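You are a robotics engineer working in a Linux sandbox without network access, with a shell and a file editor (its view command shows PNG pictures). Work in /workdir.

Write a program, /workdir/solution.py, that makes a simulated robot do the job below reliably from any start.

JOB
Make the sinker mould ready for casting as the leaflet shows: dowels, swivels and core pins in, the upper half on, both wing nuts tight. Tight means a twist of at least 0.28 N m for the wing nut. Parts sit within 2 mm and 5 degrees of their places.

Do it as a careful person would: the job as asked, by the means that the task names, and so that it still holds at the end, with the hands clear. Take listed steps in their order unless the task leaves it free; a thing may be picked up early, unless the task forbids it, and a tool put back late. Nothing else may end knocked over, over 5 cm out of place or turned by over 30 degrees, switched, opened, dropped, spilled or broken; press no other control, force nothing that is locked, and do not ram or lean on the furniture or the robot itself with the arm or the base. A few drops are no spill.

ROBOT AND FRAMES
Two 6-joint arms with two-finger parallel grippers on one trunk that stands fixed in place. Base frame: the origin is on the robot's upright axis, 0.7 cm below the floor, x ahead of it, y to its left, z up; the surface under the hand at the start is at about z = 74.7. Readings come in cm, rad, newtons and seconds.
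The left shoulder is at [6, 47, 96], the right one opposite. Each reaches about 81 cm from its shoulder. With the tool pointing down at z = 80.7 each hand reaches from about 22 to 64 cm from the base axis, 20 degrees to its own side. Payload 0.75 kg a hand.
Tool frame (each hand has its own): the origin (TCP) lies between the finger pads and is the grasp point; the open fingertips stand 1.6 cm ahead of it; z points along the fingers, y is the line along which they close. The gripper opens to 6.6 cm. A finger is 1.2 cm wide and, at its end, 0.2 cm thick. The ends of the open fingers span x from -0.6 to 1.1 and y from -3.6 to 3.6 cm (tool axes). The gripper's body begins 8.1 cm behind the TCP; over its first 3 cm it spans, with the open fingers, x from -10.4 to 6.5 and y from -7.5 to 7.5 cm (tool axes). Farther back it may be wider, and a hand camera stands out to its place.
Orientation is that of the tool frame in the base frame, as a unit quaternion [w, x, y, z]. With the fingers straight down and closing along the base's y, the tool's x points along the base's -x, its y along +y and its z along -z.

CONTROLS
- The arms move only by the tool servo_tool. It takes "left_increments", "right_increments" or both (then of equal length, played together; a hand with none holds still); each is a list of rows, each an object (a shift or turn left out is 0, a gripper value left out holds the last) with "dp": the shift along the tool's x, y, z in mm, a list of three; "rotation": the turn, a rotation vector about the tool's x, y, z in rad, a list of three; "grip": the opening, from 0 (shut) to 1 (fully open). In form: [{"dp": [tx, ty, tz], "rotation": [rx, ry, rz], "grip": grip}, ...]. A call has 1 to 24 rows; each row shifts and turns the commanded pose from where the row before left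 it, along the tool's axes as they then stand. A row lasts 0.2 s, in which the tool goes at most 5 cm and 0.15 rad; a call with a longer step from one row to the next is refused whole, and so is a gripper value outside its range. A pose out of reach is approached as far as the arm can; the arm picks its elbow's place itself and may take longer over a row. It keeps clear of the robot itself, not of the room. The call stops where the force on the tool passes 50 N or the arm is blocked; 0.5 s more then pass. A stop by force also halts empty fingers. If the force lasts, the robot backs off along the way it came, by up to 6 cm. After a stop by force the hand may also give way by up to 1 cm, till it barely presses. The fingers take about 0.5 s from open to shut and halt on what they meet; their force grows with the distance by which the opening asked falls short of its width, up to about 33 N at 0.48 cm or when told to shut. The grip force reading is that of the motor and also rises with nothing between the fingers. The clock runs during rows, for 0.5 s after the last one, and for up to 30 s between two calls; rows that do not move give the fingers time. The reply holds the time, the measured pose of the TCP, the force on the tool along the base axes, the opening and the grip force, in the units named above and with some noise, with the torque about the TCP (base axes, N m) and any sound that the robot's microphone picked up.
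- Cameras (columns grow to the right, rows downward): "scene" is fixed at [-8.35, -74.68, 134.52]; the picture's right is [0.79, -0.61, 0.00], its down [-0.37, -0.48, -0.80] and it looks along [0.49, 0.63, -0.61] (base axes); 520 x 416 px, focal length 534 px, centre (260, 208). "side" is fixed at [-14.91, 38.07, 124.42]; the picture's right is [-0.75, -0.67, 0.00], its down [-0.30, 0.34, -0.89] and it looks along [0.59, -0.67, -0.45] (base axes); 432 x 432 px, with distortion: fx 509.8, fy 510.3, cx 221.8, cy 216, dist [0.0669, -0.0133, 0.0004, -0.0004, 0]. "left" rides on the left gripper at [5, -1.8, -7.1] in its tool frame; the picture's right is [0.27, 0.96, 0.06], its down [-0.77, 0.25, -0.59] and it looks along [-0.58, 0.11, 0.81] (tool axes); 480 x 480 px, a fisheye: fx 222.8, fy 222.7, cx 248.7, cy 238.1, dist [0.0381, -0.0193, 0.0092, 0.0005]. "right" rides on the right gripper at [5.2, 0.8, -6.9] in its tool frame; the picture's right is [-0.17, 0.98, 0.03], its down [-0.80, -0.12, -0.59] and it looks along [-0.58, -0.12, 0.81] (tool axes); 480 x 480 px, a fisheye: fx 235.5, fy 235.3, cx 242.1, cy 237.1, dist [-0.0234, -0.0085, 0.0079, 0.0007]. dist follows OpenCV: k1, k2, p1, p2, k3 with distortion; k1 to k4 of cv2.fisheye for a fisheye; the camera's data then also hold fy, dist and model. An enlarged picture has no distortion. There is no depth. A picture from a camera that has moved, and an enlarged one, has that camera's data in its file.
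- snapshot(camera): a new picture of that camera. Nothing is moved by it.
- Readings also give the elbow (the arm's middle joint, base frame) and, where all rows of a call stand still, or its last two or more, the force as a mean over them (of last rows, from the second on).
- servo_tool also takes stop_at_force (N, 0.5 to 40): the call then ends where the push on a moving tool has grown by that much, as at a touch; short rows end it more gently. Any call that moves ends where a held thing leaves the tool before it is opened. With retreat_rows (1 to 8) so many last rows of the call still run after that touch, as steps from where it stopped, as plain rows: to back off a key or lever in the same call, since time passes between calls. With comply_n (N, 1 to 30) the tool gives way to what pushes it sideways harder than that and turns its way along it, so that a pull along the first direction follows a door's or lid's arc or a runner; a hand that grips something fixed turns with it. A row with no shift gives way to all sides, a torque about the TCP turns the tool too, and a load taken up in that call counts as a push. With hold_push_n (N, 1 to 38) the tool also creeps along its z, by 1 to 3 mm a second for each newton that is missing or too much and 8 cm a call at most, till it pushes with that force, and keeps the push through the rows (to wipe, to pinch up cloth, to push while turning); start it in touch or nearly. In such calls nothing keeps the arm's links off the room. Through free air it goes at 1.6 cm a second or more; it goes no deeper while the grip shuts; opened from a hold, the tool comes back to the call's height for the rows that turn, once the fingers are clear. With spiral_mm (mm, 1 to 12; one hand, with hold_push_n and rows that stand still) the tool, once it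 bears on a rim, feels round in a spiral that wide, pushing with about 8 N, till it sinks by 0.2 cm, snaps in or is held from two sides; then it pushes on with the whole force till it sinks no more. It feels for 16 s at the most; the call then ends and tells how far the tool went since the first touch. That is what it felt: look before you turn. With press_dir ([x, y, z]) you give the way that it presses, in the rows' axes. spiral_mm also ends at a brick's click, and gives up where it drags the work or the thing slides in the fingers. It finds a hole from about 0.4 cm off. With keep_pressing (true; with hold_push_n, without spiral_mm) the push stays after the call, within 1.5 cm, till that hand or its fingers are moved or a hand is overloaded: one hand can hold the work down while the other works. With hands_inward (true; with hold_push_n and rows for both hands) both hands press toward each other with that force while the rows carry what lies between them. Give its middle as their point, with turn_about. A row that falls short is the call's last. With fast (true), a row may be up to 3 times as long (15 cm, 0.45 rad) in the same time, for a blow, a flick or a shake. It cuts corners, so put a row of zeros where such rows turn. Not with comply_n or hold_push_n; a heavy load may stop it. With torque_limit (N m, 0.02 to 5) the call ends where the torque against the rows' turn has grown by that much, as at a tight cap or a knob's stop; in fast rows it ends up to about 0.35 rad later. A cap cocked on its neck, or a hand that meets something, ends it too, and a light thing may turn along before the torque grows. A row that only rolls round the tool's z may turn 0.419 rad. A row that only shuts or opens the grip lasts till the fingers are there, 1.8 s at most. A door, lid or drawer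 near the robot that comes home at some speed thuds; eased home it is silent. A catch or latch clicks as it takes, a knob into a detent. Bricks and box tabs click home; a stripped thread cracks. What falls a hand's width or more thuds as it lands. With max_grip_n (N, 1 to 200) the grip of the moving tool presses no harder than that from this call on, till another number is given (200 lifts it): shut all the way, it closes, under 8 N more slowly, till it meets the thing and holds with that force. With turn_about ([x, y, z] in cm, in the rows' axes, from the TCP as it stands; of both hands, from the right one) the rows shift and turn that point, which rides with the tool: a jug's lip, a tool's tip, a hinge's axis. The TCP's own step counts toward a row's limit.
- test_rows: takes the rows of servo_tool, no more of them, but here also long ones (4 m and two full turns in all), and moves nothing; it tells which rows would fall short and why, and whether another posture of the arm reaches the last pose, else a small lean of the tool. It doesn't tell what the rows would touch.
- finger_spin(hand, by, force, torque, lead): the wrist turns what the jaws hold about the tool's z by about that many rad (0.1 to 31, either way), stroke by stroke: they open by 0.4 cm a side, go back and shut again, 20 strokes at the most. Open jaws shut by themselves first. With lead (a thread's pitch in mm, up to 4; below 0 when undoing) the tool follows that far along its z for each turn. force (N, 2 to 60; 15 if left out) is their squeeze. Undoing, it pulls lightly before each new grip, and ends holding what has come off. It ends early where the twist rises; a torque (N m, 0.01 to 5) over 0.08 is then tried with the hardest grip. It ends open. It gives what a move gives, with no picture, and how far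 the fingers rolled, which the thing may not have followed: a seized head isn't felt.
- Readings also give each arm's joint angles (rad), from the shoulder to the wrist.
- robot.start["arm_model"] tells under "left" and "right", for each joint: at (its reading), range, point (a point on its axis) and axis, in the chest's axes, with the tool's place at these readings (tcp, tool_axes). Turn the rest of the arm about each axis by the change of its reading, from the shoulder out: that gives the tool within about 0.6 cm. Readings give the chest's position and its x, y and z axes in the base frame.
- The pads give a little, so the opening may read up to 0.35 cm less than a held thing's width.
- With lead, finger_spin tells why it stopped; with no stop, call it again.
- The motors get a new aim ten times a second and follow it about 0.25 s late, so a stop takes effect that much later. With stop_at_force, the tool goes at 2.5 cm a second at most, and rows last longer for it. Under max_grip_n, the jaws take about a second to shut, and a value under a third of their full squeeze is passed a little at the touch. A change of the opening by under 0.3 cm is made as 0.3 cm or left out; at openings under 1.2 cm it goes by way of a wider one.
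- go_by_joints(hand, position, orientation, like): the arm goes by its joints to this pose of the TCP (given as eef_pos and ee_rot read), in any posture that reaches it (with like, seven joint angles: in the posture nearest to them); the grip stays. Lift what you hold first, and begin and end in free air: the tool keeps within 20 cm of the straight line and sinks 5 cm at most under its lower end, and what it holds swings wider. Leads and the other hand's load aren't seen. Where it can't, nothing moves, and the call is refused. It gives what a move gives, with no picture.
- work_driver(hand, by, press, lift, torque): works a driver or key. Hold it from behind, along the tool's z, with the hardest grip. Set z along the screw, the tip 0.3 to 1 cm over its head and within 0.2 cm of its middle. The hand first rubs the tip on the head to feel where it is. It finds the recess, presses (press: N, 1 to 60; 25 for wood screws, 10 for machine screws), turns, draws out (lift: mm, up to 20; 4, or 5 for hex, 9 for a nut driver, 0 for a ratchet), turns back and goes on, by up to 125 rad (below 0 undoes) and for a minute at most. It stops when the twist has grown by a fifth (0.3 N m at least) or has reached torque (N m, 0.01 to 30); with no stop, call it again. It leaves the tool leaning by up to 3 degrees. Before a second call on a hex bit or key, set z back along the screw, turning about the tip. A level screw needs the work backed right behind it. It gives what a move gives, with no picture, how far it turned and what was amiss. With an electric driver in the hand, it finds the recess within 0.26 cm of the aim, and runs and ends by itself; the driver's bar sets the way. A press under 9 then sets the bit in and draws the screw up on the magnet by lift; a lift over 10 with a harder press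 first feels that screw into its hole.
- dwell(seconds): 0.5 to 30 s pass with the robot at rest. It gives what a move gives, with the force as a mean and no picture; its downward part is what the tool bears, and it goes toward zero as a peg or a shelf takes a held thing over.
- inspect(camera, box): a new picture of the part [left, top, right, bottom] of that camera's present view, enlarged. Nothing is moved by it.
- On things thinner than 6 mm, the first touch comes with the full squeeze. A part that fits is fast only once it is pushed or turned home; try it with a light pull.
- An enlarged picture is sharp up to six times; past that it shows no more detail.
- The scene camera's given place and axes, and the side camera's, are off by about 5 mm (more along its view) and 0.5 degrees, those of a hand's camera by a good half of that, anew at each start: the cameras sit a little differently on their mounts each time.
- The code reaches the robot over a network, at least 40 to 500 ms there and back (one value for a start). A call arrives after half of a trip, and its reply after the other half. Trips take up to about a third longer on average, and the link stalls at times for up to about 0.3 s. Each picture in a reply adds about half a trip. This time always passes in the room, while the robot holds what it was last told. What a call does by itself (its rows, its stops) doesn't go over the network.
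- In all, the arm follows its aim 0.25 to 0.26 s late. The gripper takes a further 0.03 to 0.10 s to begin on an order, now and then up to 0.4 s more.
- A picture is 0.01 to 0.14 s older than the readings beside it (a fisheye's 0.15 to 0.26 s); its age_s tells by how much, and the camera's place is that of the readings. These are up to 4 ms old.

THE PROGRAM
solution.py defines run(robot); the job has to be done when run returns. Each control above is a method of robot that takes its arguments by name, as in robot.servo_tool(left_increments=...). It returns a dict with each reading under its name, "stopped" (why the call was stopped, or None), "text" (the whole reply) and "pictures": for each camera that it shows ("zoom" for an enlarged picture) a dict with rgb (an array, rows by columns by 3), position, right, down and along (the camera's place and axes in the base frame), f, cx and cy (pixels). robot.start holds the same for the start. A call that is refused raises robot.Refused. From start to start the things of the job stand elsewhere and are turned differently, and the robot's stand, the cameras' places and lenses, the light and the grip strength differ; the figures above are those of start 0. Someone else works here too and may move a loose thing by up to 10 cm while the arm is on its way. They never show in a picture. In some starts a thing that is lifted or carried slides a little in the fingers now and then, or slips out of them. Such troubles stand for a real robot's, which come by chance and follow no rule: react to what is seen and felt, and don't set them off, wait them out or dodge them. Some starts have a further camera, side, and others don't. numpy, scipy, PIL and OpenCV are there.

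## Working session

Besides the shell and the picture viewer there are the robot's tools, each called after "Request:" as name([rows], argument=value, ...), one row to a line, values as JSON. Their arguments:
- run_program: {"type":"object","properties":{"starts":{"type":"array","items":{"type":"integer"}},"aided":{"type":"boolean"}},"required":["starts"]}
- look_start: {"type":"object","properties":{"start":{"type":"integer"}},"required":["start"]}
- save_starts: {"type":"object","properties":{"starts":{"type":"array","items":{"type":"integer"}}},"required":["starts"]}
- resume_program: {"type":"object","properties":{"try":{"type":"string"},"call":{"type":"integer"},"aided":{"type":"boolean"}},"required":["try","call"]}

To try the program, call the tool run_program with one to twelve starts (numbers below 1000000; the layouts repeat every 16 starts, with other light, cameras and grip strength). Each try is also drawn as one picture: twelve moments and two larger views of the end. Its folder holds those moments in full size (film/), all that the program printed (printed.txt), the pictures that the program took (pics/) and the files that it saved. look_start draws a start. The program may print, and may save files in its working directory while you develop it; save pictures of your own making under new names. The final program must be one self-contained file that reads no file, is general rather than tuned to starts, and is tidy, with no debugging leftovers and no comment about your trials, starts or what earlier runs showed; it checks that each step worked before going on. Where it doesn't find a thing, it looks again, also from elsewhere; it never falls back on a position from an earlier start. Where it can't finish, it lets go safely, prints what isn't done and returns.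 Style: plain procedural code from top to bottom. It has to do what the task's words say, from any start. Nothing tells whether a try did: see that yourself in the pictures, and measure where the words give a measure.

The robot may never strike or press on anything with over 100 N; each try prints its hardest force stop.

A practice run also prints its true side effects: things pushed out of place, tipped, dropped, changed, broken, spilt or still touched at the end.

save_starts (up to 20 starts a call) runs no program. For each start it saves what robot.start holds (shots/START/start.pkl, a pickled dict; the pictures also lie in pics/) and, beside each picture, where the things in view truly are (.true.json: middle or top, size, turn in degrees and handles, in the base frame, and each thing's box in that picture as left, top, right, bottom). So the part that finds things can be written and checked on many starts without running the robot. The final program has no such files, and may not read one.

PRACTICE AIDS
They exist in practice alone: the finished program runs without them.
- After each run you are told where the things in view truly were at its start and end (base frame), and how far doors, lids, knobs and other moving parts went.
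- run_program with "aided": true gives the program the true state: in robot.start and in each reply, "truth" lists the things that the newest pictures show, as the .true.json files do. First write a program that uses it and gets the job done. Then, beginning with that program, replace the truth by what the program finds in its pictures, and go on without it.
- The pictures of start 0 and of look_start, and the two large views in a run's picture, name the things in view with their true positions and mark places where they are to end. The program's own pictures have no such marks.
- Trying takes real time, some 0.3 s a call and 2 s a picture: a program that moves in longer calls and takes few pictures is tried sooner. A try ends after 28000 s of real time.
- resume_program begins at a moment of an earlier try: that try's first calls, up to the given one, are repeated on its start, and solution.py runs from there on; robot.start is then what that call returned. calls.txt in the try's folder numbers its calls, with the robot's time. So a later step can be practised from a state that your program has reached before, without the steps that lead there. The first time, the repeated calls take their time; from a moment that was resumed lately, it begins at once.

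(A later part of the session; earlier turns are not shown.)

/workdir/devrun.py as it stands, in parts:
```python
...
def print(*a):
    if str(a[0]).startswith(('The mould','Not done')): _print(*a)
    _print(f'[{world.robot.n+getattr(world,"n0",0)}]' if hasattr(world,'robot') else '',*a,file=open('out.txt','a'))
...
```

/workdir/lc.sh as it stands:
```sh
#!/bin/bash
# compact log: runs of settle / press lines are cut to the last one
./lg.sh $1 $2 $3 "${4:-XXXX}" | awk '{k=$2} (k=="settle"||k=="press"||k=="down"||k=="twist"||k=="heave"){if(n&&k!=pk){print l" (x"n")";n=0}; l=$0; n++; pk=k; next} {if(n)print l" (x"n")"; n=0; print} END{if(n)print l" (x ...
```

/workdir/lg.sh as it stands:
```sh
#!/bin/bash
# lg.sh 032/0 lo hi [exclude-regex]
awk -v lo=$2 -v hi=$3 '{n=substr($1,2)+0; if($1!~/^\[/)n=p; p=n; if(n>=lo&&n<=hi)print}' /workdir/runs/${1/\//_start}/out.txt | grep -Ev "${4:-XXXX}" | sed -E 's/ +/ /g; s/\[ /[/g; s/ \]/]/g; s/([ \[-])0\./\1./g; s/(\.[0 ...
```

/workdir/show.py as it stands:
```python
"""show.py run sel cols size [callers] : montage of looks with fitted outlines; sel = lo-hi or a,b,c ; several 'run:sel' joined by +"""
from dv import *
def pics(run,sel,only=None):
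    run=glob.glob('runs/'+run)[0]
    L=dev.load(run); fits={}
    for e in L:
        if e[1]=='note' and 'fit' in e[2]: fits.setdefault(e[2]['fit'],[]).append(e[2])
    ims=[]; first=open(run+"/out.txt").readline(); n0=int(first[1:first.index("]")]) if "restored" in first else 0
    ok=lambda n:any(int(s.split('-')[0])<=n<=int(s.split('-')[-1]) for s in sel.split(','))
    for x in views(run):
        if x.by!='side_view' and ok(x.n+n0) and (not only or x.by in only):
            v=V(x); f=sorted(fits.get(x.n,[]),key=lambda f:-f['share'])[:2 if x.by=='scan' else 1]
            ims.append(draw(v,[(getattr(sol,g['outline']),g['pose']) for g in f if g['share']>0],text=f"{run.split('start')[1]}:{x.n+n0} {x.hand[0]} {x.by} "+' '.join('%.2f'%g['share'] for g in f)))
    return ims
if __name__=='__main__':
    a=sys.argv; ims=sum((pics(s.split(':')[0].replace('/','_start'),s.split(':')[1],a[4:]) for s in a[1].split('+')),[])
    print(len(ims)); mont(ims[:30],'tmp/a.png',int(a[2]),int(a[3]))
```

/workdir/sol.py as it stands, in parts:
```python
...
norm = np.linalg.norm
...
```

```bash
cd /workdir && python3 - <<'E'
import glob,re,numpy as np,collections
np.set_printoptions(precision=2,suppress=True,linewidth=200)
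D=collections.defaultdict(list)
for f in sorted(glob.glob('runs/03[56]_start*/out.txt')):
    kind=None;first=False
    for l in open(f):
        if 'PLAN' in l: kind=l.split('PLAN ')[1].split(' left')[0].split(' right')[0]
        if ' gripped' in l:
            a=re.findall(r'\[([^\]]*)\]',l); e=np.array(a[2].split(),float); first=True
        if ' held' in l and first:
            a=re.findall(r'\[([^\]]*)\]',l); w=np.array(a[2].split(),float); first=False; D[kind].append((w[2],e[2],w[2]+e[2]))
for k,v in D.items():
    v=np.array(v); print(k,len(v),'cal',v[:,0].mean().round(3),v[:,0].std().round(3),'servo',v[:,1].mean().round(3),v[:,1].std().round(3)); print(np.sort(v[:,2]))
E
cat src/i_plan.py
```

```text
dowel 36 cal 0.022 0.043 servo 0.025 0.096
[-0.19 -0.1  -0.06 -0.06 -0.05 -0.05 -0.04 -0.03 -0.03 -0.02 -0.01 -0.01 -0.   -0.    0.01  0.01  0.01  0.02  0.03  0.03  0.04  0.04  0.04  0.05  0.06  0.07  0.08  0.09  0.12  0.13  0.16  0.17  0.22
  0.23  0.27  0.42]
swivel 58 cal 0.004 0.033 servo 0.024 0.076
[-0.1  -0.1  -0.08 -0.08 -0.07 -0.06 -0.06 -0.05 -0.03 -0.03 -0.03 -0.02 -0.02 -0.01 -0.01 -0.01 -0.01 -0.01 -0.01 -0.01 -0.01 -0.    0.    0.01  0.01  0.01  0.02  0.02  0.02  0.03  0.03  0.04  0.04
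  0.04  0.04  0.04  0.04  0.04  0.04  0.04  0.04  0.05  0.05  0.05  0.05  0.05  0.05  0.06  0.06  0.07  0.08  0.1   0.11  0.12  0.13  0.17  0.2   0.48]
core pin 25 cal 0.012 0.089 servo -0.013 0.083
[-0.29 -0.22 -0.16 -0.05 -0.04 -0.04 -0.03 -0.03 -0.03 -0.02 -0.01 -0.    0.01  0.01  0.02  0.02  0.03  0.03  0.03  0.03  0.04  0.04  0.06  0.18  0.41]
upper half 14 cal 0.019 0.04 servo 0.013 0.037
[-0.04 -0.03  0.01  0.01  0.02  0.03  0.03  0.04  0.05  0.05  0.05  0.06  0.07  0.08]
wing nut 20 cal 0.015 0.033 servo 0.007 0.064
[-0.14 -0.12 -0.11  0.    0.    0.01  0.01  0.01  0.02  0.02  0.05  0.05  0.05  0.06  0.06  0.07  0.08  0.09  0.1   0.12]
# ---------------------------------------------------------------- choosing arm, grip and way

def obstacles(arm, but, bench=True):
    """Boxes round the bench, the lower half and all parts but one."""
    fixed = [([-11.6, -5.8, -9], [11.6, 3.2, PLATE]), ([-9.8, -2.8, -9], [9.8, 2.8, 0])]
    fixed += [([-99, -99, -9], [99, 99, BENCH])] * bench
    for end in (-1, 1):
        fixed += [([2.9 * end - .49, -5.4, -9], [2.9 * end + .49, -3.8, -.74]),
                  ([8.5 * end - .38, -.38, -9], [8.5 * end + .38, .38, STUD_TOP])]
    return (walls(arm) + [box(np.eye(4), *np.multiply(ends, world.size)) for ends in fixed]
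            + [box(part.pose, solid.min(0), solid.max(0)) for part in world.parts if part is not but
               for solid in part.kind.solids])


def effort(arm, part, poses, openings):
    """How awkward each tool pose at this part is; infinite where it is out of reach or the hand does not fit."""
    costs, good = np.full(len(poses), np.inf), (poses[:, 2, 2] < -.4) & (abs(poses[:, 2, 1]) < part.kind.lean)
    if good.any():
        good[good] = np.minimum(leeway(solve(arm, poses[good])), leeway(solve(arm, raised(poses[good], 4)))) > 0
    if good.any():
        poses, boxes = poses[good], obstacles(arm, part)
        joints, body = solve(arm, raised(poses, 2)), distances(swept(poses, BODY), boxes).min(1)
        fingers = np.hstack([swept(poses @ frame(np.outer(np.minimum(openings[good], JAW), [0, side / 2, 0])),
                                   finger(0, side, (0, .5, 1, 1.5, 2.1, 2.8, 3.6, 4.5, 6), 3)) for side in (-1, 1)])
        near = [other for other in boxes if distances(poses[0, :3, 3], [other]) < 7]
        overlap = np.maximum(-.04 - distances(fingers, near).min(1), 0)
        costs[good] = (4 * np.maximum(1.05 - joints[:, 2], 0) ** 2 + 40 * np.maximum(joints[:, 1] - 1.03, 0) ** 2
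                       + .3 * np.maximum(abs(joints[:, 5]) - 2.3, 0)
                       + sum(1.5 * (norm(poses - failed, axis=(1, 2)) < .8) for failed in world.failed)
                       + 2 * np.maximum(.6 - distances(fingers + .7 * UP, near).min(1), 0) ** 2 + np.maximum(1 - body, 0)
                       + 8 * (overlap > 0) + 20 * overlap + np.where((overlap < .25) & (body > .16), 0, np.inf))
    return costs


def stations(arm, part, poses, holds, openings, twist=0.):
    """For each hold, the effort and the tool pose of the easiest way to have the part at one of these poses, with
    room to turn it on by `twist`."""
    tools, costs = None, 0
    for angle in sorted({twist, 0}, key=abs, reverse=True):
        tools = (np.array(poses)[:, None] @ spin(2, angle) @ part.kind.turns).reshape(-1, 1, 4, 4) @ holds
        costs = np.maximum(costs, effort(arm, part, tools.reshape(-1, 4, 4), np.tile(openings, len(tools))))
    costs = costs.reshape(tools.shape[:2])
    return costs.min(0), tools[costs.argmin(0), np.arange(len(holds))]


def seat_stations(arm, part, seat, holds, widths):
    if part.kind is world.nut:
        return stations(arm, part, seat @ headings(180, 15), holds, widths + .5, -FIRST_TURN)
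    return stations(arm, part, [raised(seat, part.kind.drop)], holds, widths + .5)


def bulk(kind):
    """Points all through the box round a part."""
    points = np.vstack(kind.solids)
    return grid(*(np.linspace(low, high, 2 + int(high - low)) for low, high in zip(points.min(0), points.max(0))))


def draw_in(arm, part, pose):
    """The upper half is too heavy to lift far from the shoulder.  Gives the effort of first drawing it nearer over
    the bench, and the best direction for that."""
    away = outward(arm, pose[:3, 3])
    excess = norm(away) - 54 / world.size
    if part.kind is not world.lid or excess < -4:
        return 0., -unit(away)
    options = []
    for angle in np.radians([0, -20, 20, -40, 40, -55, 55]):
        way, length = apply(spin(2, angle), -unit(away)), (excess + 4) / np.cos(angle)
        points = apply(pose, bulk(part.kind) + .3 * UP) + np.linspace(.2, 1, 5)[:, None, None] * length * way
        room = distances(points, obstacles(arm, part, bench=False)).min()
        options.append((.15 * length + min(length / 4, 1) * (np.clip(1.2 - room, 0, 1.2) + 3 * (room < 0)), way))
    return min(options, key=lambda option: option[0])


def free_poses(part):
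    """Poses on bare spots of the bench, where a part can be put down to be taken anew."""
    kind, room, poses = part.kind, bare_bench(), []
    spots = grid(np.arange(-12, 13, 2), np.arange(-12, 13, 2), [0])
    taken = [box(np.eye(4), [-12.5, -7, -9], [12.5, 99, 9]), *obstacles(world.arms[0], part, bench=False)]
    for wanted in apply(world.base, [[30, 0, 0], [31, 11, 0], [31, -11, 0], [36, 22, 0], [36, -22, 0]]):
        for rest in kind.rests[0], *headings(360, 30) @ kind.rests[-1]:
            options = frame(spots + [*wanted[:2], BENCH * world.size]) @ rest
            points = swept(options, bulk(kind))
            cells = np.clip(points * 4 + 240.5, 0, 480).astype(int)
            clear = np.minimum(room[cells[..., 0], cells[..., 1]], distances(points, taken)).min(1)
            best = np.argmax(8 * np.minimum(clear, 2.8) - norm(spots, axis=1))
            if clear[best] > 1.4:
                poses.append(options[best])
    return poses


def taking(part, pose):
    """Efforts and tool poses, by arm and grip, for having a part that lies at this pose, and the efforts of lifting it."""
    costs, tools = map(np.array, zip(*(stations(arm, part, [pose], part.kind.grips, part.kind.openings) for arm in world.arms)))
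    return costs, tools, costs + part.kind.costs + [[draw_in(arm, part, pose)[0]] for arm in world.arms]


def seating(part, seat):
    """Efforts and tool poses, by arm and grip, for having a part at its seat."""
    return map(np.array, zip(*(seat_stations(arm, part, seat, part.kind.grips, part.kind.widths) for arm in world.arms)))


def plan(part, seat, aside=False):
    """The first leg of the easiest way to the seat, which may lead over bare spots where the part is taken anew."""
    kind = part.kind
    _, starts, lifting = taking(part, part.pose)
    ahead, ends = (column[None] for column in seating(part, seat))
    if lifting.min() < np.inf and (aside or (lifting + ahead).min() > lifting.min() + RELAY):
        putting, tools, again = map(np.array, zip(*(taking(part, pose) for pose in free_poses(part) or [part.pose])))
        final, ends = ahead, np.r_[ends, tools]
        for _ in range(2):
            ahead = np.r_[final, putting + RELAY + (again + ahead.min(0)).min((1, 2))[:, None, None]]
        ahead[0] += np.inf if aside else 0
    totals = lifting + ahead
    if totals.min() == np.inf:
        forget(part)
        raise Trouble(f'no hand can bring the {kind.name} to its place')
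    end, side, grip = np.unravel_index(totals.argmin(), totals.shape)
    print('PLAN', kind.name, world.arms[side].hand, totals.min().round(2), 'final' if end == 0 else 'relay', kind.widths[grip].round(2), solve(world.arms[side], starts[side, grip]).round(2), solve(world.arms[side], ends[end, side, grip]).round(2), ends[end, side, grip][:2, 3].round(1))  #DEV
    return SimpleNamespace(arm=world.arms[side], hold=kind.grips[grip], width=kind.widths[grip], opening=kind.openings[grip],
                           start=starts[side, grip], end=ends[end, side, grip], final=end == 0)


def loose(kind):
    return [part for part in world.parts if part.kind is kind and part.seat is None]


def empty_seats(kind):
    return [seat for seat in kind.seats if not any(part.seat is seat for part in world.parts)]


def pair_up(kind):
    """The loose part and the empty seat to do next, such that the others are left easy too.  A part that lies on the
    mould comes first."""
    parts, seats = [part for part in loose(kind) if floor(part.pose[:3, 3]) > BENCH * world.size] or loose(kind), empty_seats(kind)
    at_seats = [next(seating(parts[0], seat)) for seat in seats]
    costs = np.minimum([[(lifting + cost).min() for cost in at_seats]
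                        for lifting in (taking(part, part.pose)[2] for part in parts)], 4)
    costs += np.minimum(np.min(at_seats, axis=(1, 2)), 9) / 100
    row, column = min(zip(*linear_sum_assignment(costs)), key=lambda pair: costs[pair])
    return parts[row], seats[column]
```

```bash
cd /workdir && ./lc.sh 036/15 640 740 "mould|convey" | head -60; echo; ./lc.sh 036/10 150 222 "mould|convey|press|sway"; tail -25 runs/036_start15/out.txt | grep -E "File|^    [a-z]" | cut -c1-150
```

```text
[640] twist -2.875 [-.255 .016 -.177] [.1 -.9 -.1 -.03 .09 .81] .81 2.47 (x1)
[641] STOP held thing left the tool
[643] PLAN wing nut right 3.87 final .35 [.66 1.06 .91 .66 .98 -1.51] [.92 .62 1.57 -.61 .44 .8] [8.9 1.2]
[647] seen wing nut [6.229 4.439 -2.818] [.063 -.006 -.001 -.004 -.001 .013] .75
[649] seen wing nut [6.229 4.457 -2.82] [. .018 -.002 -.003 -.002 .01] .74
[659] settle [.007 -.034 .064] [.1 -. -.1] .3 (x10)
[660] gripped .24 .35 [.042 -.035 .049] [-.015 .013 -.103 -. .004 .001]
[663] held [.021 -.001 .005 .004 .005 -.004] .14 .14 .24 w [.012 .006 -.016] (T [49.0 -2.5 78.4] 102.0 3)
[663] TROUBLE the wing nut sits badly in the fingers
[667] settle [.025 .21 -.003] [.1 .1 -.2] 2.9 (x1)
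[672] PLAN wing nut right 12.29 final .35 [.61 1.07 1. .96 .98 -1.79] [.71 .65 1.64 1.31 .47 -1.82] [8.1 1.]
[674] seen wing nut [6.382 5.259 -2.82] [.178 1.013 .001 . .002 .083] .61
[676] seen wing nut [6.415 5.3 -2.821] [.033 .041 -.002 .001 -.002 .07] .52
[686] settle [-.077 -.208 -.064] [.7 -1.2 1.] 4.5 (x10)
[688] gripped .0 .35 [.07 -.149 -.157] [.072 .309 .154 -.008 .02 -.018]
[688] TROUBLE the fingers missed the wing nut
[692] PLAN wing nut right 3.36 final .35 [.69 1.04 .91 .49 .94 -1.26] [.72 .79 1.2 .54 .98 -1.42] [7.5 .1]
[694] seen wing nut [6.607 4.839 -2.821] [.192 -.461 . .001 . .076] .6
[696] seen wing nut [6.668 4.87 -2.821] [.061 .031 -. .001 -.001 .045] .61
[706] settle [-.032 -.137 -.034] [-.1 -.8 .1] -.3 (x10)
[708] gripped .24 .35 [.063 -.158 .002] [-.108 -.24 -.132 -.006 .021 .003]
[710] held [.014 -.021 . .002 .003 .006] .24 .24 .24 w [.004 .024 -.007] (T [47.6 -1.9 77.6] 100.0 1)
[710] TROUBLE the wing nut sits badly in the fingers
[715] settle [-.074 -.009 -.004] [-. .3 .] -.9 (x2)
[720] PLAN wing nut right 3.92 final .35 [.62 1.04 1.02 .83 .93 1.47] [.75 .64 1.61 .97 .42 1.71] [8.1 .6]
[723] seen wing nut [6.502 5.416 -2.82] [-.239 .537 . -.003 . .096] .62
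[725] seen wing nut [6.482 5.438 -2.819] [-.02 .022 .001 . .001 .077] .62
[732] settle [.044 .016 -.036] [-.1 .6 .2] .2 (x7)
[733] gripped .24 .35 [.058 .007 .004] [-.096 .052 .238 .003 -.011 -.001]
[735] Traceback (most recent call last):
 File "solution.py" line 1780 in run
 try: _run(_dev.Rec(robot))
 ~~~~^^^^^^^^^^^^^^^^^
 File "solution.py" line 1705 in run
 fill(kind)
 ~~~~^^^^^^
 File "solution.py" line 1682 in fill
 advance(kind)
 ~~~~~~~^^^^^^
 File "solution.py" line 1672 in advance
 bring(*pair_up(kind))
 ~~~~~^^^^^^^^^^^^^^^^
 File "solution.py" line 1636 in bring
 check_hold(arm)
 ~~~~~~~~~~^^^^^
 File "solution.py" line 1279 in check_hold
 share focus = hold_in(view arm tool_now(arm))
 ~~~~~~~^^^^^^^^^^^^^^^^^^^^^^^^^^
 File "solution.py" line 1265 in hold_in
 pose share = fit([view] outline guess [.08 .06 .06 .03 .06 .04] axes=tool)
 ~~~^^^^^^^^^^^^^^^^^^^^^^^^^^^^^^^^^^^^^^^^^^^^^^^^^^^^^^^^^^^^^^^^^^^
 File "solution.py" line 1758 in fit
 r=_fit(viewsoutline*a**k)
 File "solution.py" line 395 in fit
 distance contrast = nearest_edges(view spots normals signs reach)
 ~~~~~~~~~~~~~^^^^^^^^^^^^^^^^^^^^^^^^^^^^^^^^^^^^
 File "solution.py" line 376 in nearest_edges
 strip = sample(tones(view .7 * step) spots[: None] + normals[: None] * ticks[: None])
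 File "solution.py" line 360 in sample
 return cv2.remap(image spots[... 0] spots[... 1] cv2.INTER_LINEAR borderMode=cv2.BORDER_REPLICATE)

[159] top [-.014 -.041 1.505] .91 .03 (T [53.0 8.5 75.7] -162.0 1)
[163] settle [.01 .092 .047] [.2 -. .5] -.7 (x2)
[179] top [-.032 -.047 1.499] .93 .02 (T [53.0 8.5 75.7] -162.0 2)
[179] TROUBLE no hand can bring the dowel to its place
[183] candidate dowel .75
[186] seen dowel [-6.018 -.314 1.386] [.749 -.332 -. -. -. .] .1
[188] candidate dowel .77
[190] seen dowel [-8.851 1.261 -1.673] [.283 .11 . -. . -.005] .26
[190] candidate dowel .74
[192] seen dowel [-8.829 -1.19 -1.673] [.295 -.346 . -. -. -.003] .26
[194] candidate dowel .6
[196] seen dowel [-1.447 -18.922 -2.191] [.441 -.377 . . -. -.152] .17
[199] candidate dowel .62
[201] seen dowel [21.568 3.301 -1.165] [.514 .096 -. .001 -.003 -.] .16
[201] candidate dowel 1.0
[203] seen dowel [17.055 1.519 -1.165] [-.372 -.342 . -. -. -.] .13
[203] candidate dowel .7
[205] seen dowel [16.946 3.715 -2.191] [-.035 .05 . . -. -.005] .37
[205] candidate dowel .79
[207] seen dowel [20.47 5.057 -2.191] [-.01 .105 . . -. -.001] .38
[207] candidate dowel .61
[209] seen dowel [9.304 2.746 -1.673] [-.214 -.169 -. -. . -.116] .1
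[212] candidate dowel .69
[214] seen dowel [-5.587 -21.059 -2.19] [.103 -.083 . -. . -.03] .55
[217] candidate dowel 1.0
[219] seen dowel [20.832 -21.624 -1.165] [.047 .032 -. .002 -. .] .86
[219] PLAN dowel right .32 final .72 [.95 .54 1.92 .19 .78 .95] [.81 1.02 .87 -.17 1.04 -2.62] [7. 1.3]
[221] seen dowel [20.806 -21.605 -1.164] [-.026 .019 .001 -.007 .003 -.] .88
    bring(*pair_up(kind))
  File "solution.py", line 1636, in bring
    check_hold(arm)
  File "solution.py", line 1279, in check_hold
    share, focus = hold_in(view, arm, tool_now(arm))
  File "solution.py", line 1265, in hold_in
    pose, share = fit([view], outline, guess, [.08, .06, .06, .03, .06, .04], axes=tool)
  File "solution.py", line 1758, in fit
    r=_fit(views,outline,*a,**k)
  File "solution.py", line 395, in fit
    distance, contrast = nearest_edges(view, spots, normals, signs, reach)
  File "solution.py", line 376, in nearest_edges
    strip = sample(tones(view, .7 * step), spots[:, None] + normals[:, None] * ticks[:, None])
  File "solution.py", line 360, in sample
    return cv2.remap(image, spots[..., 0], spots[..., 1], cv2.INTER_LINEAR, borderMode=cv2.BORDER_REPLICATE)
```

```bash
cd /workdir && python3 show.py 036/15:643-735 5 300 still_there check_hold
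```

```text
11
```

View /workdir/tmp/a.png

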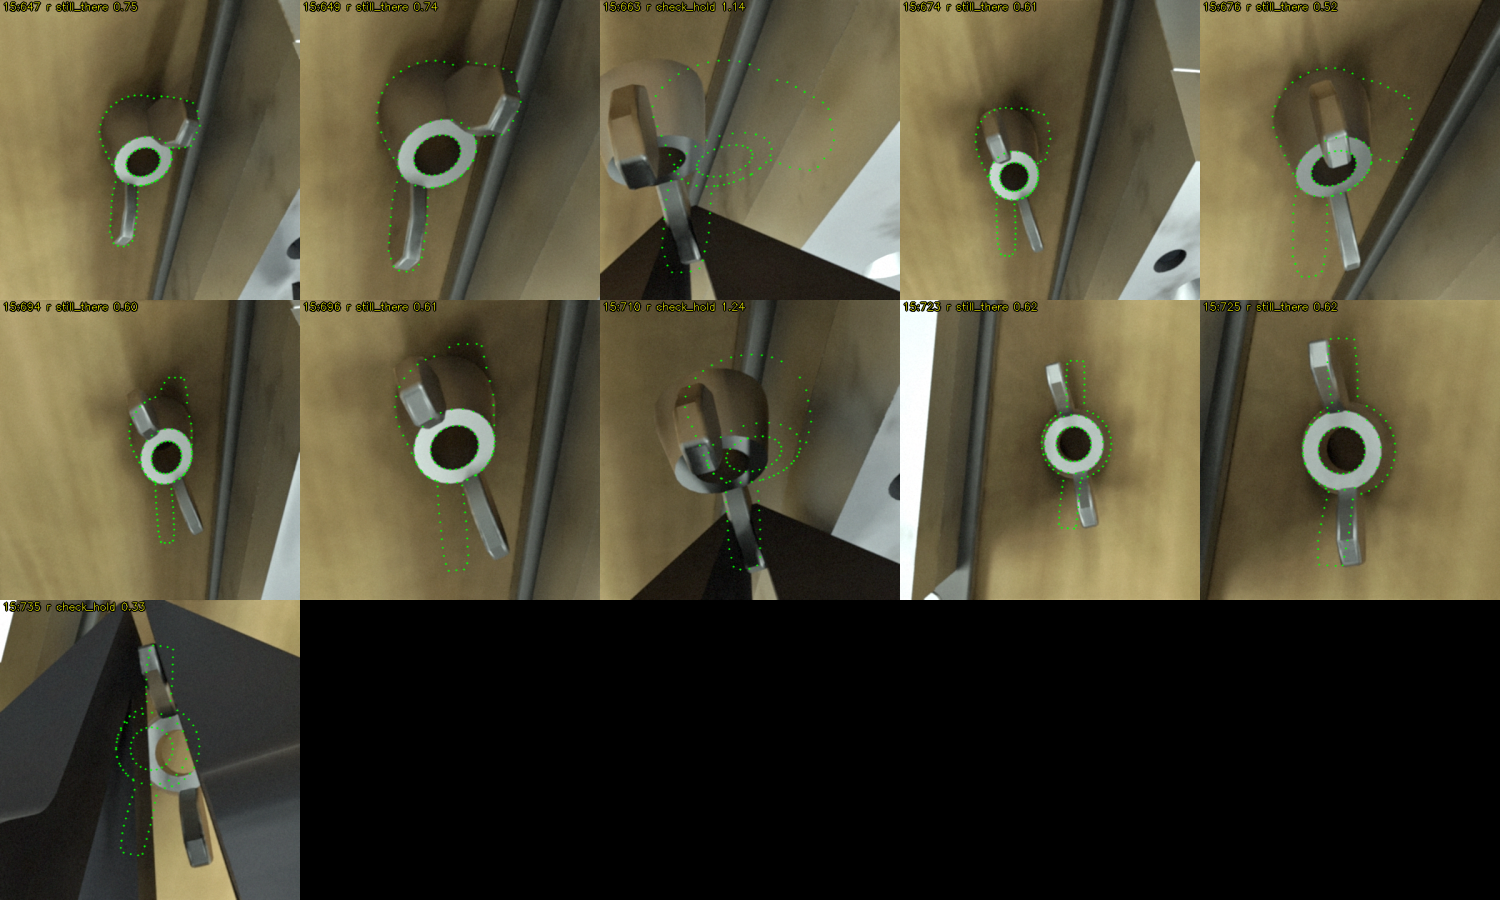

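```bash
cd /workdir && cat src/c_see.py; grep -n "def go_look" -A42 src/f_calib.py
```

```text
# ---------------------------------------------------------------- pictures

def look(arm, points, margin=0., past_fingers=True):
    """An enlarged picture of the hand camera that holds these points."""
    local = apply(inv(tool_now(arm) @ arm.mount @ arm.mount_error), points)
    lens = arm.lens
    angle = np.minimum(np.arctan2(norm(local[:, :2], axis=1), local[:, 2]), 1.05)
    radius = lens['f'] * angle * np.polyval(np.r_[lens['dist'][3::-1], 1], angle ** 2)
    spots = unit(local[:, :2]) * radius[:, None] + [lens['cx'], lens['cy']]
    middle, half = (spots.max(0) + spots.min(0)) / 2, np.maximum(np.ptp(spots, axis=0) / 2 + margin, 30)
    box = np.clip([middle - half, middle + half], 0, lens['rgb'].shape[1::-1])
    picture = world.robot.inspect(camera=arm.hand, box=box.round().astype(int).ravel().tolist())['pictures']['zoom']
    view = make_view(picture, correction(arm) @ camera_pose(picture) @ arm.mount_error, norm(local.mean(0)))
    for side in (-1, 1) if past_fingers else ():
        cover(view, apply(tool_now(arm), finger(gap_now(arm), side, [-.04, 4.5])))
        cover(view, apply(tool_now(arm), finger(gap_now(arm), side, [4.5, 6.5])))
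    return view


def make_view(picture, pose, distance):
    """A picture ready for measuring, with no more than 55 pixels to the cm at this distance."""
    scale = min(1., 55 * distance / picture['f'])
    rgb = cv2.resize(picture['rgb'], None, fx=scale, fy=scale, interpolation=cv2.INTER_AREA)
    return SimpleNamespace(rgb=rgb, tones={0: 16 * np.sqrt(rgb.astype(np.float32) + 4)}, pose=pose, read=camera_pose(picture),
                           focal=picture['f'] * scale, centre=np.array([picture['cx'], picture['cy']]) * scale - .5,
                           free=np.pad(np.ones(np.subtract(rgb.shape[:2], 6), np.uint8), 3))


def pixels(view, points):
    local = apply(inv(view.pose), points)
    return local[..., :2] / np.maximum(local[..., 2:], .1) * view.focal + view.centre


def cover(view, solid):
    """Leave out of a picture what this convex body hides."""
    hull = cv2.convexHull(np.clip(pixels(view, solid), -2e4, 2e4).round().astype(np.int32))
    cv2.fillConvexPoly(view.free, hull, 0)
    cv2.polylines(view.free, [hull], True, 0, 3 + int(view.focal / 100))


def in_view(view, spots):
    spots = np.clip(spots + .5, 0, np.subtract(view.free.shape[::-1], 1)).astype(int)
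    return view.free[spots[..., 1], spots[..., 0]] > 0


def tones(view, blur):
    if blur not in view.tones:
        view.tones[blur] = cv2.GaussianBlur(view.tones[0], (0, 0), blur)
    return view.tones[blur]


def sample(image, spots):
    spots = spots.astype(np.float32)
    return cv2.remap(image, spots[..., 0], spots[..., 1], cv2.INTER_LINEAR, borderMode=cv2.BORDER_REPLICATE)


def trace(view, outline, pose):
    """A shape's visible edges: their points, pixels, normals in the picture and signs."""
    edge = outline(apply(inv(pose), view.pose[:3, 3]) / world.size)
    points = edge[:, :3] * world.size
    spots = pixels(view, apply(pose, points))
    along = unit(pixels(view, apply(pose, points + .01 * edge[:, 3:6])) - spots)
    return points, spots, along[:, ::-1] * [1, -1], edge[:, 6]


def nearest_edges(view, spots, normals, signs, reach):
    """Distance along each normal to the likeliest edge in the picture, and that edge's contrast."""
    step = max(1, round(reach / 10))
    ticks = np.arange(-int(reach / step) - 2, int(reach / step) + 3) * step
    strip = sample(tones(view, .7 * step), spots[:, None] + normals[:, None] * ticks[:, None])
    change = (strip[:, 2:] - strip[:, :-2]) / 2
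    contrast = np.sqrt((change ** 2).mean(2)) * (signs[:, None] * change.mean(2) >= 0)
    before, here, after = contrast[:, :-2], contrast[:, 1:-1], contrast[:, 2:]
    peak = (here >= before) & (here > after)
    places = ticks[2:-2] + peak * step * .5 * (before - after) / np.minimum(before - 2 * here + after, -1e-6)
    best = np.arange(len(spots)), np.argmax(peak * here / (here + 8) * np.exp(-(places / reach) ** 2), 1)
    return places[best], (here * peak)[best] * in_view(view, spots)


def fit(views, outline, guess, spread, reaches=(12, 8, 5, 3, 3), axes=np.eye(4)):
    """Lay a shape's edges onto those in the pictures.  `spread` says how far off the guess may be, along and about
    the axes.  Gives the pose, and the share of its edges that were found in the worst picture."""
    root = np.kron(np.eye(2), axes[:3, :3].T @ guess[:3, :3]) / np.array(spread)[:, None]
    pose, prior = guess, root.T @ root
    for reach in reaches:
        found = []
        for view in views:
            points, spots, normals, signs = trace(view, outline, pose)
            distance, contrast = nearest_edges(view, spots, normals, signs, reach)
            found.append((view, points, normals, spots + normals * distance[:, None], contrast))
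        for width in np.array([.6, .4, .25]) * reach:
            away = inv(guess) @ pose
            matrix, pull, shares = prior.copy(), -prior @ np.r_[away[:3, 3], rotvec(away)], []
            for view, points, normals, goals, contrast in found:
                seen = inv(view.pose) @ pose
                local = apply(seen, points)
                miss = ((goals - pixels(view, apply(pose, points))) * normals).sum(1)
                depth = np.maximum(local[:, 2:], .1)
                slope = np.c_[normals, -(normals * local[:, :2] / depth).sum(1)] * view.focal / depth @ seen[:3, :3]
                slope = np.c_[slope, np.cross(points, slope)]
                weight = contrast ** 2 / (contrast ** 2 + 16) / (1 + (miss / width) ** 2) ** 2 / (.6 * reach) ** 2
                matrix += slope.T @ (slope * weight[:, None])
                pull += slope.T @ (weight * miss)
                hits = ((abs(miss) < .55 * reach) & (contrast > 2.5))[in_view(view, goals)]
                shares.append(hits.sum() / max(len(hits), 12))
            change = np.linalg.solve(matrix, pull)
            pose = pose @ frame(change[:3], change[3:])
    return pose, min(shares)


def top_view(view, centre, half, cell):
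    """The picture as it falls on the level plane through `centre`: its tones, and where they are valid."""
    ticks = np.arange(-half, half + 1) * cell
    spots = pixels(view, grid(ticks, ticks, [0]).reshape(len(ticks), len(ticks), 3) + centre)
    grain = norm(pixels(view, centre + [cell, 0, 0]) - pixels(view, centre))
    return sample(tones(view, max(.7, round(.4 * grain))), spots), in_view(view, spots)


def edge_field(image, valid):
    """Edge directions as complex numbers of twice the angle, near 1 in size wherever an edge is clear."""
    slope = (cv2.Sobel(image, cv2.CV_32F, 0, 1) + 1j * cv2.Sobel(image, cv2.CV_32F, 1, 0)) / 8
    field = (slope ** 2).mean(2)
    field *= valid / (abs(field) + 16)
    return cv2.GaussianBlur(field.real, (0, 0), .8) + 1j * cv2.GaussianBlur(field.imag, (0, 0), .8)


def cast(view, points, height):
    """Where the lines of sight through these points meet a level plane."""
    eye = view.pose[:3, 3]
    return eye + (points - eye) * (height - eye[2]) / (points[..., 2:] - eye[2])


def search(view, outline, poses, radius, cell):
    """Slide a shape over a level plane, from each of the poses (which share their place).  Best matches first."""
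    centre, shapes = poses[0][:3, 3], []
    for pose in poses:
        edge = outline(apply(inv(pose), view.pose[:3, 3]) / world.size)[::2]
        flat = cast(view, apply(pose, edge[:, :3] * world.size), centre[2])
        along = unit(cast(view, apply(pose, edge[:, :3] * world.size + .01 * edge[:, 3:6]), centre[2]) - flat)
        shapes.append((np.round((flat - centre) / cell).astype(int).clip(-150, 150),
                       -((along[:, 0] - 1j * along[:, 1]) ** 2).astype(np.complex64)))
    span, extent = round(radius / cell), max(abs(cells).max() for cells, _ in shapes) + 2
    field = edge_field(*top_view(view, centre, span + extent, cell))
    windows = np.lib.stride_tricks.sliding_window_view(field, (2 * span + 1, 2 * span + 1))
    matches = []
    for pose, (cells, wanted) in zip(poses, shapes):
        scores = np.tensordot(wanted, windows[cells[:, 0] + extent, cells[:, 1] + extent], 1).real / len(cells)
        shift = (np.array(np.unravel_index(scores.argmax(), scores.shape)) - span) * cell
        nearer = (view.pose[2, 3] - pose[2, 3]) / (view.pose[2, 3] - centre[2])
        matches.append((scores.max(), frame([*shift * nearer, 0]) @ pose))
    return sorted(matches, key=lambda match: -match[0])


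def spot(view, outline, poses, radius, cell, spread, tries=3):
    """Search for a shape and fit the best matches.  Gives the best pose and the share of its edges that were found."""
    best = poses[0], 0.
    for score, pose in search(view, outline, poses, radius, cell)[:tries]:
        if score > .2:
            pose, share = fit([view], outline, fit([view], outline, pose, spread, (10, 8, 6))[0], spread, (5, 3, 2, 2))
            share *= min(1, in_view(view, trace(view, outline, pose)[1]).mean() / .6)
            best = max(best, (pose, share), key=lambda found: found[1])
    return best


20:def go_look(arm, target, distance, slanted=0., lengthwise=False):
21-    """Bring the hand camera to about this distance from the target, by as small a move as may be; if asked, so that
22-    it looks along the mould."""
23-    joints, slant, azimuth = viewpoints(arm, target, [distance])
24-    if not len(joints):
25-        return False
26-    make_way(arm)
27-    arm.opening = JAW
28-    costs = abs(slant - slanted) * (1 + lengthwise) + lengthwise * abs(np.sin(azimuth))
29-    travel(arm, joints[np.argmin(costs + .15 * norm(joints - joints_now(arm), axis=1))], 1)
30-    return True
31-
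32-
33-def park(arm):
34-    if abs(joints_now(arm) - PARKED).max() > .1:
35-        travel(arm, PARKED)
36-
37-
38-def make_way(arm):
39-    """Take the other arm aside."""
40-    for other in world.arms:
41-        if other is not arm:
42-            park(other)
43-
44-
45-def outward(arm, point):
46-    """The level vector from the shoulder to a point."""
47-    return (point - apply(arm.base, arm.shoulder)) * [1, 1, 0]
48-
49-
50-def arms_for(point):
51-    """Both arms, the nearer one first."""
52-    return sorted(world.arms, key=lambda arm: norm(outward(arm, point)))
53-
54-
55-def spot_mould(view, turns, radius):
56-    """Pose of the lower half in a picture, searched round the origin; None if it does not show."""
57-    poses = [frame(-view.pose[:3, 3] * farther) @ spin(2, turn)
58-             for farther in (0, -.05, .05, -.1, .1) for turn in np.radians(turns)]
59-    pose, share = spot(view, mould_outline, poses, radius, .25, [3, 3, 3, .2, .2, .2], 5)
60-    return pose if share > .72 else None
61-
62-
```

```bash
cd /workdir && python3 - <<'E'
import glob,re,numpy as np,collections
np.set_printoptions(precision=2,suppress=True,linewidth=220)
D=collections.defaultdict(list)
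for f in sorted(glob.glob('runs/036_start*/out.txt')):
    prev=''
    n=0;planned=False
    for l in open(f):
        if 'PLAN' in l: n=0; planned=True
        if ' seen' in l:
            kind=l.split(' seen ')[1].split(' [')[0]; s=float(l.split()[-1])
            if 'candidate' in prev:
                if s>.5 and not planned: D[kind,'scan'].append(s)
            else: n+=1; D[kind,n].append(s)
        prev=l
for k in sorted(D,key=str): print(k,' '.join('%d'%(100*s) for s in sorted(D[k])))
E
```

```text
Traceback (most recent call last):
  File "<stdin>", line 10, in <module>
IndexError: list index out of range
```

```bash
cd /workdir && cat > shares.py <<'E'
import glob,re,numpy as np,collections,sys
D=collections.defaultdict(list)
for f in sorted(glob.glob('runs/%s_start*/out.txt'%sys.argv[1])):
    prev=''
    n=0;planned=False
    for l in open(f):
        if 'PLAN' in l: n=0; planned=True
        if ']  seen ' in l:
            kind=l.split(' seen ')[1].split(' [')[0]; s=float(l.split()[-1])
            if 'candidate' in prev:
                if s>.5 and not planned: D[kind,'scan'].append(s)
            else: n+=1; D[kind,n].append(s)
        if ']  held ' in l: D['held',kind].append(float(l.split(']')[2].split()[1]))
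        prev=l
for k in sorted(D,key=str): print(k,' '.join('%d'%(100*s) for s in sorted(D[k])[:24]),'n',len(D[k]))
E
python3 shares.py 036; ./lc.sh 036/10 90 125 | grep -A1 "candidate dowel" | grep seen; sed -n 1,19p src/f_calib.py; sed -n 62,150p src/f_calib.py
```

```text
('core pin', 'scan') 60 61 64 66 68 68 72 73 74 77 79 80 81 82 82 84 85 88 88 92 92 94 94 96 n 24
('core pin', 1) 46 46 53 57 65 71 72 73 75 77 81 84 86 86 90 93 93 93 n 18
('core pin', 2) 51 56 62 65 65 68 71 72 73 74 79 82 83 86 89 90 93 96 n 18
('dowel', 'scan') 51 59 73 82 82 84 84 86 86 88 89 89 89 89 91 91 91 93 95 95 98 98 98 98 n 25
('dowel', 1) 66 72 76 80 80 85 86 88 88 90 90 90 91 91 91 91 91 92 92 93 94 94 95 96 n 25
('dowel', 2) 75 76 81 81 85 85 86 88 90 90 90 90 90 91 91 91 91 92 92 93 93 93 93 93 n 25
('held', 'core pin') 60 71 72 79 79 79 79 79 80 80 80 81 81 82 82 83 85 85 85 87 87 88 88 88 n 41
('held', 'dowel') 60 63 63 67 68 69 69 71 71 71 73 73 74 75 75 75 76 77 78 78 78 79 79 79 n 48
('held', 'swivel') 33 46 65 68 68 70 72 73 77 82 83 83 83 84 84 85 86 86 86 86 87 88 88 88 n 111
('held', 'upper half') 79 90 90 91 91 91 92 92 93 93 93 93 93 93 94 95 95 96 96 97 97 97 98 99 n 30
('held', 'wing nut') 14 24 71 73 84 85 85 86 87 89 90 90 90 92 92 92 92 92 92 93 94 95 95 96 n 26
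('swivel', 'scan') 57 67 70 74 76 76 80 81 82 82 83 83 85 85 86 87 87 87 88 89 90 91 92 93 n 36
('swivel', 1) 0 20 28 35 36 38 38 38 39 41 44 45 56 57 57 57 70 73 74 74 75 77 79 80 n 58
('swivel', 2) 49 56 57 64 66 69 73 74 79 81 81 83 83 83 84 84 84 84 84 84 85 85 85 86 n 47
('upper half', 'scan') 93 93 96 97 97 98 99 99 100 100 100 100 n 12
('upper half', 1) 0 96 96 96 97 97 98 99 n 8
('upper half', 2) 96 96 96 96 97 97 99 n 7
('wing nut', 'scan') 57 65 70 74 75 76 76 77 78 79 79 80 80 80 81 81 83 84 84 87 87 88 89 90 n 24
('wing nut', 1) 60 61 62 68 74 75 77 79 80 82 83 83 84 87 90 92 n 16
('wing nut', 2) 52 61 62 64 73 74 75 80 80 80 84 85 85 86 89 92 n 16
[92] seen dowel [-18.031 -2.42 -2.191] [.229 -.03 -. -. -. .038] .11
[103] seen dowel [1.777 2.695 -1.673] [.263 -.07 -. . -. -.006] .59
# ---------------------------------------------------------------- finding the mould and calibrating the arms on it

MOULD_CORNERS = np.r_[grid([-11.6, 11.6], [-5.8, 3.2], [PLATE]), grid([-9.8, 9.8], [-2.8, 2.8], [0])]
PARKED = np.array([0, -.3, 2.1, 0, 1.2, 0])
SIGHT = unit(np.array([-.12, 0, 1]))                    # a line of sight that the fingers leave free, in tool axes


def viewpoints(arm, target, ranges):
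    """Joint readings from which the hand camera sees the target, with the slant and the azimuth of each view."""
    slant, azimuth, twist, distance = grid(np.radians(np.arange(0, 61, 10)), np.radians(np.arange(0, 360, 20)),
                                           np.radians(np.arange(0, 360, 30)), ranges).T
    poses = (frame(target) @ spin(2, azimuth) @ spin(1, slant) @ frame(distance[:, None] * UP) @ spin(2, twist - azimuth)
             @ spin(1, np.pi - np.arcsin(SIGHT[0])) @ frame(-arm.mount[:3, 3]))
    joints = solve(arm, poses)
    good = (leeway(joints) > .05) & ((poses[:, 1, 3] < 3) | bool(world.leaflet))
    good[good] = headroom(arm, joints[good]) > 2.5
    return joints[good], slant[good], azimuth[good]



def find_mould():
    """Look over the bench until the lower half shows, and make it the working frame."""
    between = np.mean([tool_now(arm)[1, 3] for arm in world.arms])
    for ahead, aside in ((48, 0), (48, -18), (48, 18), (36, 0), (58, 0), (48, -36), (48, 36)):
        target = frame([ahead, between + aside, 77], [0, 0, -np.pi / 2])
        for arm in world.arms:
            arm.base = inv(target)
        arm = arms_for(np.zeros(3))[0]
        if go_look(arm, np.zeros(3), 36):
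            view = look(arm, grid([-24, 24], [-15, 15], [0]))
            pose = spot_mould(view, np.arange(-40, 41, 4), 16)
            if pose is not None:
                world.base = inv(target @ frame(pose[:3, 3], UP * yaw_of(pose)))
                for arm in world.arms:
                    arm.base = world.base
                return
    raise Trouble('the lower half is nowhere to be seen')


def set_errors(values):
    """Take on these errors of the parts' size and of each arm, given in units of how large they tend to be."""
    world.errors, world.size = values, 1 + .06 * values[0]
    for arm, own in zip(world.arms, values[1:].reshape(2, 18)):
        arm.zero = own[:6] * [.02, .012, .012, .05, .03, .05]
        arm.mount_error = frame(own[6:9] * .3, own[9:12] * .006)
        arm.base = frame(own[12:15] * 3, own[15:] * [.006, .006, .1]) @ world.base


def fit_errors():
    """Find the errors that best explain all sightings of the lower half."""
    def misfit(values):
        set_errors(values)
        parts = [values]
        for arm in world.arms:
            if arm.sightings:
                joints, mounts, seen = (np.array(column) for column in zip(*arm.sightings))
                seen[:, :3, 3] *= world.size
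                poses = tool_at(arm, joints) @ mounts @ arm.mount_error @ seen
                miss = np.c_[poses[:, :3, 3] / .04, rotvec(poses) / .003]
                parts.append((miss / (1 + (miss ** 2).sum(1, keepdims=True) / 25) ** .25).ravel())
        return np.concatenate(parts)
    set_errors(least_squares(misfit, world.errors, method='lm', max_nfev=500, ftol=1e-4).x)


def add_sighting(arm, view, pose):
    seen = inv(view.pose) @ pose
    seen[:3, 3] /= world.size
    arm.sightings.append((joints_now(arm), inv(forward(arm, joints_now(arm))) @ view.read, seen))
    fit_errors()


def calibrate(arm):
    """Look at the lower half from postures that differ as much as they can."""
    make_way(arm)
    visited = [joints_now(arm)]
    while len(arm.sightings) < 11:
        if len(visited) > 22:
            raise Trouble(f'the {arm.hand} hand camera does not make out the lower half')
        known = len(arm.sightings) > 2
        joints, slant, _ = viewpoints(arm, np.array([0, -1, 0]), [17, 23, 30, 38] if known else [30, 38])
        novelty = norm((joints[:, None] - visited) * [3, 2, 1.5, 1.5, 1.5, .6], axis=2).min(1)
        visited.append(joints[np.argmax(np.minimum(novelty, 9 if known else .8) - slant ** 2
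                                        - .1 * norm(joints - visited[-1], axis=1))])
        travel(arm, visited[-1], 2)
        view = look(arm, MOULD_CORNERS * world.size, 6 if known else 25)
        pose = spot_mould(view, [0] if known else np.arange(-9, 10, 3), 3 if known else 8)
        if pose is not None:
            print('sight', arm.hand, offset(np.eye(4), pose).round(3), round(world.size, 4))  #DEV
            add_sighting(arm, view, pose)


def find_leaflet():
    """Note where the leaflet leans behind the mould, to keep the hands off it and its pictures out of the search."""
    view = look(close_in(np.array([0., 10, 0]), 38, .45), grid([-34, 34], [2, 24], [BENCH]))
    pose, share = max((spot(view, leaflet_outline, frame([x, 13, BENCH * world.size]) @ spin(2, np.radians(np.arange(-24, 25, 1.5))),
                            8, .3, [3, 3, .01, .01, .001, .2]) for x in (-8, 8)), key=lambda found: found[1])
    print('leaflet', pose[:2, 3], yaw_of(pose), share)  #DEV
    if share > .6:
        world.leaflet = [pose]


def begin(robot):
    world.__dict__.clear()
    world.__dict__.update(robot=robot, reply=robot.start, size=1., errors=np.zeros(37), leaflet=[], parts=[], failed=[],
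                          arms=[make_arm(robot.start, hand) for hand in ('left', 'right')])
```

```bash
cd /workdir; python3 - <<'E'
import glob,re,numpy as np,collections
np.set_printoptions(precision=2,suppress=True,linewidth=200)
tot=0
for f in sorted(glob.glob('runs/03[3-9]_start*/out.txt')):
    kind=None;first=False
    for l in open(f):
        if 'PLAN' in l: kind=' '.join(l.split('PLAN ')[1].split(' [')[0].split())
        if ' gripped' in l: n=0; tot+=1
        if ']  held' in l:
            a=re.findall(r'\[([^\]]*)\]',l); e=np.array(a[1].split(),float); n+=1
            if np.linalg.norm(e[:3])>.25 or np.linalg.norm(e[3:])>.1: print(f[5:-8],a[0],kind,n,e,l.split(']')[2].split()[:2],a[2], l.split('(')[-1][-12:].strip())
        if 'slipped' in l or 'left the tool' in l and 'TROUBLE' in l: print(f[5:-8],kind,l[:100].strip())
print(tot)
E
```

```text
033_start0 upper half left 1.33 relay 5.26 [427] TROUBLE stopped in row 18 (left hand): the held thing left the tool; the commanded pose is now
033_start5 swivel left 0.58 final 4.18 [287] TROUBLE stopped in row 9 (left hand): the held thing left the tool; the commanded pose is now
033_start5 core pin right 0.03 final 1.33 [531] TROUBLE stopped in row 10 (right hand): the held thing left the tool; the commanded pose is no
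033_start5 721 core pin left 0.0 final 1.33 1 [-0.06  0.02 -0.01 -0.   -0.2   0.03] ['0.5', '0.54'] -0.012  0.057  0.011 -91.0, 22)
033_start5 775 core pin left 0.06 final 1.33 2 [ 0.11 -0.01  0.58 -0.    0.03  0.02] ['0.19', '0.27']  0.022  0.234 -0.546 ], 4.0, 93)
035_start3 161 dowel right 0.36 final 0.77 1 [-0.07 -0.07 -0.18  0.    0.15 -0.01] ['0.41', '0.7'] 0.047 0.062 0.188 -140.0, 0)
035_start9 609 dowel left 0.1 final 0.75 4 [ 0.07  0.01  0.2  -0.02 -0.15  0.01] ['0.64', '0.72']  0.     0.008 -0.21  ], -4.0, 1)
036_start12 357 swivel right 14.55 relay 4.35 1 [-0.05 -0.06 -0.01  0.01  0.12 -0.03] ['0.77', '0.86']  0.046 -0.064  0.007 -98.0, 26)
036_start14 319 swivel left 0.41 final 0.94 2 [-0.07  0.01  0.42 -0.   -0.03  0.01] ['0.71', '0.77']  0.016  0.161 -0.395 , -90.0, 1)
036_start14 652 wing nut left 0.07 final 1.78 2 [-0.04 -0.02  0.42 -0.   -0.01 -0.01] ['0.28', '0.84']  0.051  0.11  -0.401 , 167.0, 1)
036_start15 377 core pin right 0.0 final 1.43 1 [-0.18 -0.02  0.2  -0.   -0.02  0.01] ['0.71', '0.81'] -0.126 -0.129 -0.199 -138.0, 0)
036_start18 265 swivel left 0.02 final 0.93 2 [-0.08  0.02  0.46 -0.01  0.01 -0.01] ['0.78', '0.83']  0.017 -0.034 -0.471 , -86.0, 2)
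036_start21 1038 swivel right 0.32 final 0.83 1 [-0.26 -0.06 -0.02  0.01 -0.01 -0.  ] ['0.49', '0.73'] -0.128  0.182  0.147 , 144.0, 1)
036_start21 1040 swivel right 0.32 final 0.83 2 [ 0.14  0.    0.21 -0.   -0.   -0.  ] ['0.48', '0.89'] -0.004 -0.023 -0.251 ], 93.0, 0)
036_start21 1065 swivel right 2.06 final 1.21 2 [-0.08  0.06  0.26 -0.01 -0.14  0.05] ['0.58', '0.65']  0.06  -0.022 -0.271 ], 90.0, 0)
036_start8 408 core pin left 0.01 final 1.34 1 [-0.12  0.07 -0.06  0.   -0.15 -0.01] ['0.49', '0.6'] -0.094  0.101  0.044 -77.0, 67)
197
```

```bash
cd /workdir && ./lg.sh 036/10 368 404 | cut -c1-120;  ./lg.sh 036/18 352 372 | cut -c1-120
```

```text
[369] held [-.061 -.01 .004 . -.021 -.013] .83 .83 1.17 w [-.056 .027 -.004] ('T', [37.3, -25.7, 76.5], 156.0, 1)
[369] convey [2.5 2.5 2.9 3. 3. 3. 4.4 5.7 6.5 6.5 6.5 4.1]
[371] held [.002 .01 -.02 -. .028 .011] .79 .79 1.17 w [.016 .002 .015] ('T', [48.4, -.8, 78.5], -99.0, 20)
[372] mould [-.017 -.02 -.011 -.001 -. -.] .9
[373] settle [.117 -.028 -.474] [-.1 .1 -.2] .1
[374] settle [.136 -.006 -.206] [-.3 -.2 -.2] .2
[375] settle [.037 .011 -.123] [-.2 -.1 .1] -.1
[376] settle [-.04 .28 -.029] [.1 -.1 .] 2.1
[377] settle [-.021 .1 -.051] [-.4 -.1 -.1] .9
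[378] settle [.09 -.105 -.253] [-.8 -.1 .3] 1.2
[379] settle [.124 -.071 -.078] [-.8 -.5 .2] 5.4
[380] settle [.136 -.081 -.078] [-.8 -.6 .2] 6.5
[381] settle [.126 -.082 -.078] [-.8 -.6 .2] 6.0
[382] settle [.128 -.092 -.077] [-.8 -.6 .2] 5.3
[383] settle [.128 -.092 -.077] [-.8 -.6 .2] 4.9
[384] settle [.13 -.102 -.077] [-.8 -.6 .2] 6.1
[385] settle [.127 -.103 -.076] [-.8 -.5 .3] 5.7
[386] settle [.127 -.103 -.076] [-.8 -.5 .3] 6.0
[387] settle [.117 -.104 -.076] [-.8 -.5 .3] 4.4
[388] settle [.119 -.114 -.075] [-.8 -.5 .3] 5.6
[389] settle [.119 -.114 -.075] [-.8 -.5 .3] 4.3
[394] held [.007 -.027 -.002 . .003 .001] .87 .87 1.17 w [-.024 .007 .011] ('T', [48.1, -1.1, 78.0], -99.0, 20)
[395] settle [-.075 -.095 -.702] [-.7 -.3 .1] 1.0
[396] settle [-.011 -.026 -.168] [-.5 -.4 .1] .9
[397] settle [.084 -.099 -.208] [-.6 -.7 -.] -.2
[398] settle [.13 -.065 -.221] [-.5 -.7 .2] .9
[399] settle [.003 .049 -.003] [-.4 -.7 -.] -.6
[400] settle [.028 .285 -.034] [.1 -.2 .2] 3.0
[401] settle [.082 .127 -.077] [-.5 -.3 .1] .9
[402] settle [-.074 -.069 -.022] [-1. .1 -.] 2.5
[403] settle [-.056 -.056 -.033] [-.9 .1 .2] -.2
[403] release [.056 -.004 .083 .016 -.002 -.003] .0
[352] settle [.098 -.093 -.154] [-. -.1 .1] .9
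[353] settle [-.022 -.068 -.098] [-.1 .2 -.1] .9
[354] settle [-.082 .038 .142] [-.1 .2 -.1] 5.1
[355] settle [-.03 .076 .135] [-. -.1 -.] 4.2
[356] settle [-.04 .077 .134] [.1 . -.] 3.9
[357] settle [-.04 .077 .134] [.1 . -.] 3.2
[358] settle [-.078 .108 .123] [.2 -. -.] -.1
[359] settle [-.026 .033 .003] [.2 -.1 -.] -.2
[360] gripped 1.36 1.49 [-.024 .034 .003] [.017 -.036 .003 -.003 .002 .]
[362] held [.021 -.051 -.014 . .003 .004] .9 .9 1.36 w [-.043 .034 .013] ('T', [45.1, -14.0, 77.5], 77.0, 0)
[362] convey [2. 2.5 3. 3. 3.5 3.5 3.5 3.5 3.5 3.7 4. 4.]
[365] held [.015 .036 .017 -. -.002 -.003] .98 .98 1.36 w [-.04 -.015 -.004] ('T', [48.5, -1.4, 81.1], -85.0, 20)
[366] mould [.013 .014 -.035 .001 -. .001] .9
[367] settle [-.109 .107 -.246] [.2 .1 -.2] .9
[368] settle [-.024 .029 -.033] [-.1 -.1 .2] 1.3
[369] settle [.038 .194 -.092] [-.1 -.2 -.2] 4.8
[370] settle [.016 .013 -.071] [-.5 -.1 .] 2.2
[370] release [-.016 -.073 .121 .009 .002 -.] .0
```

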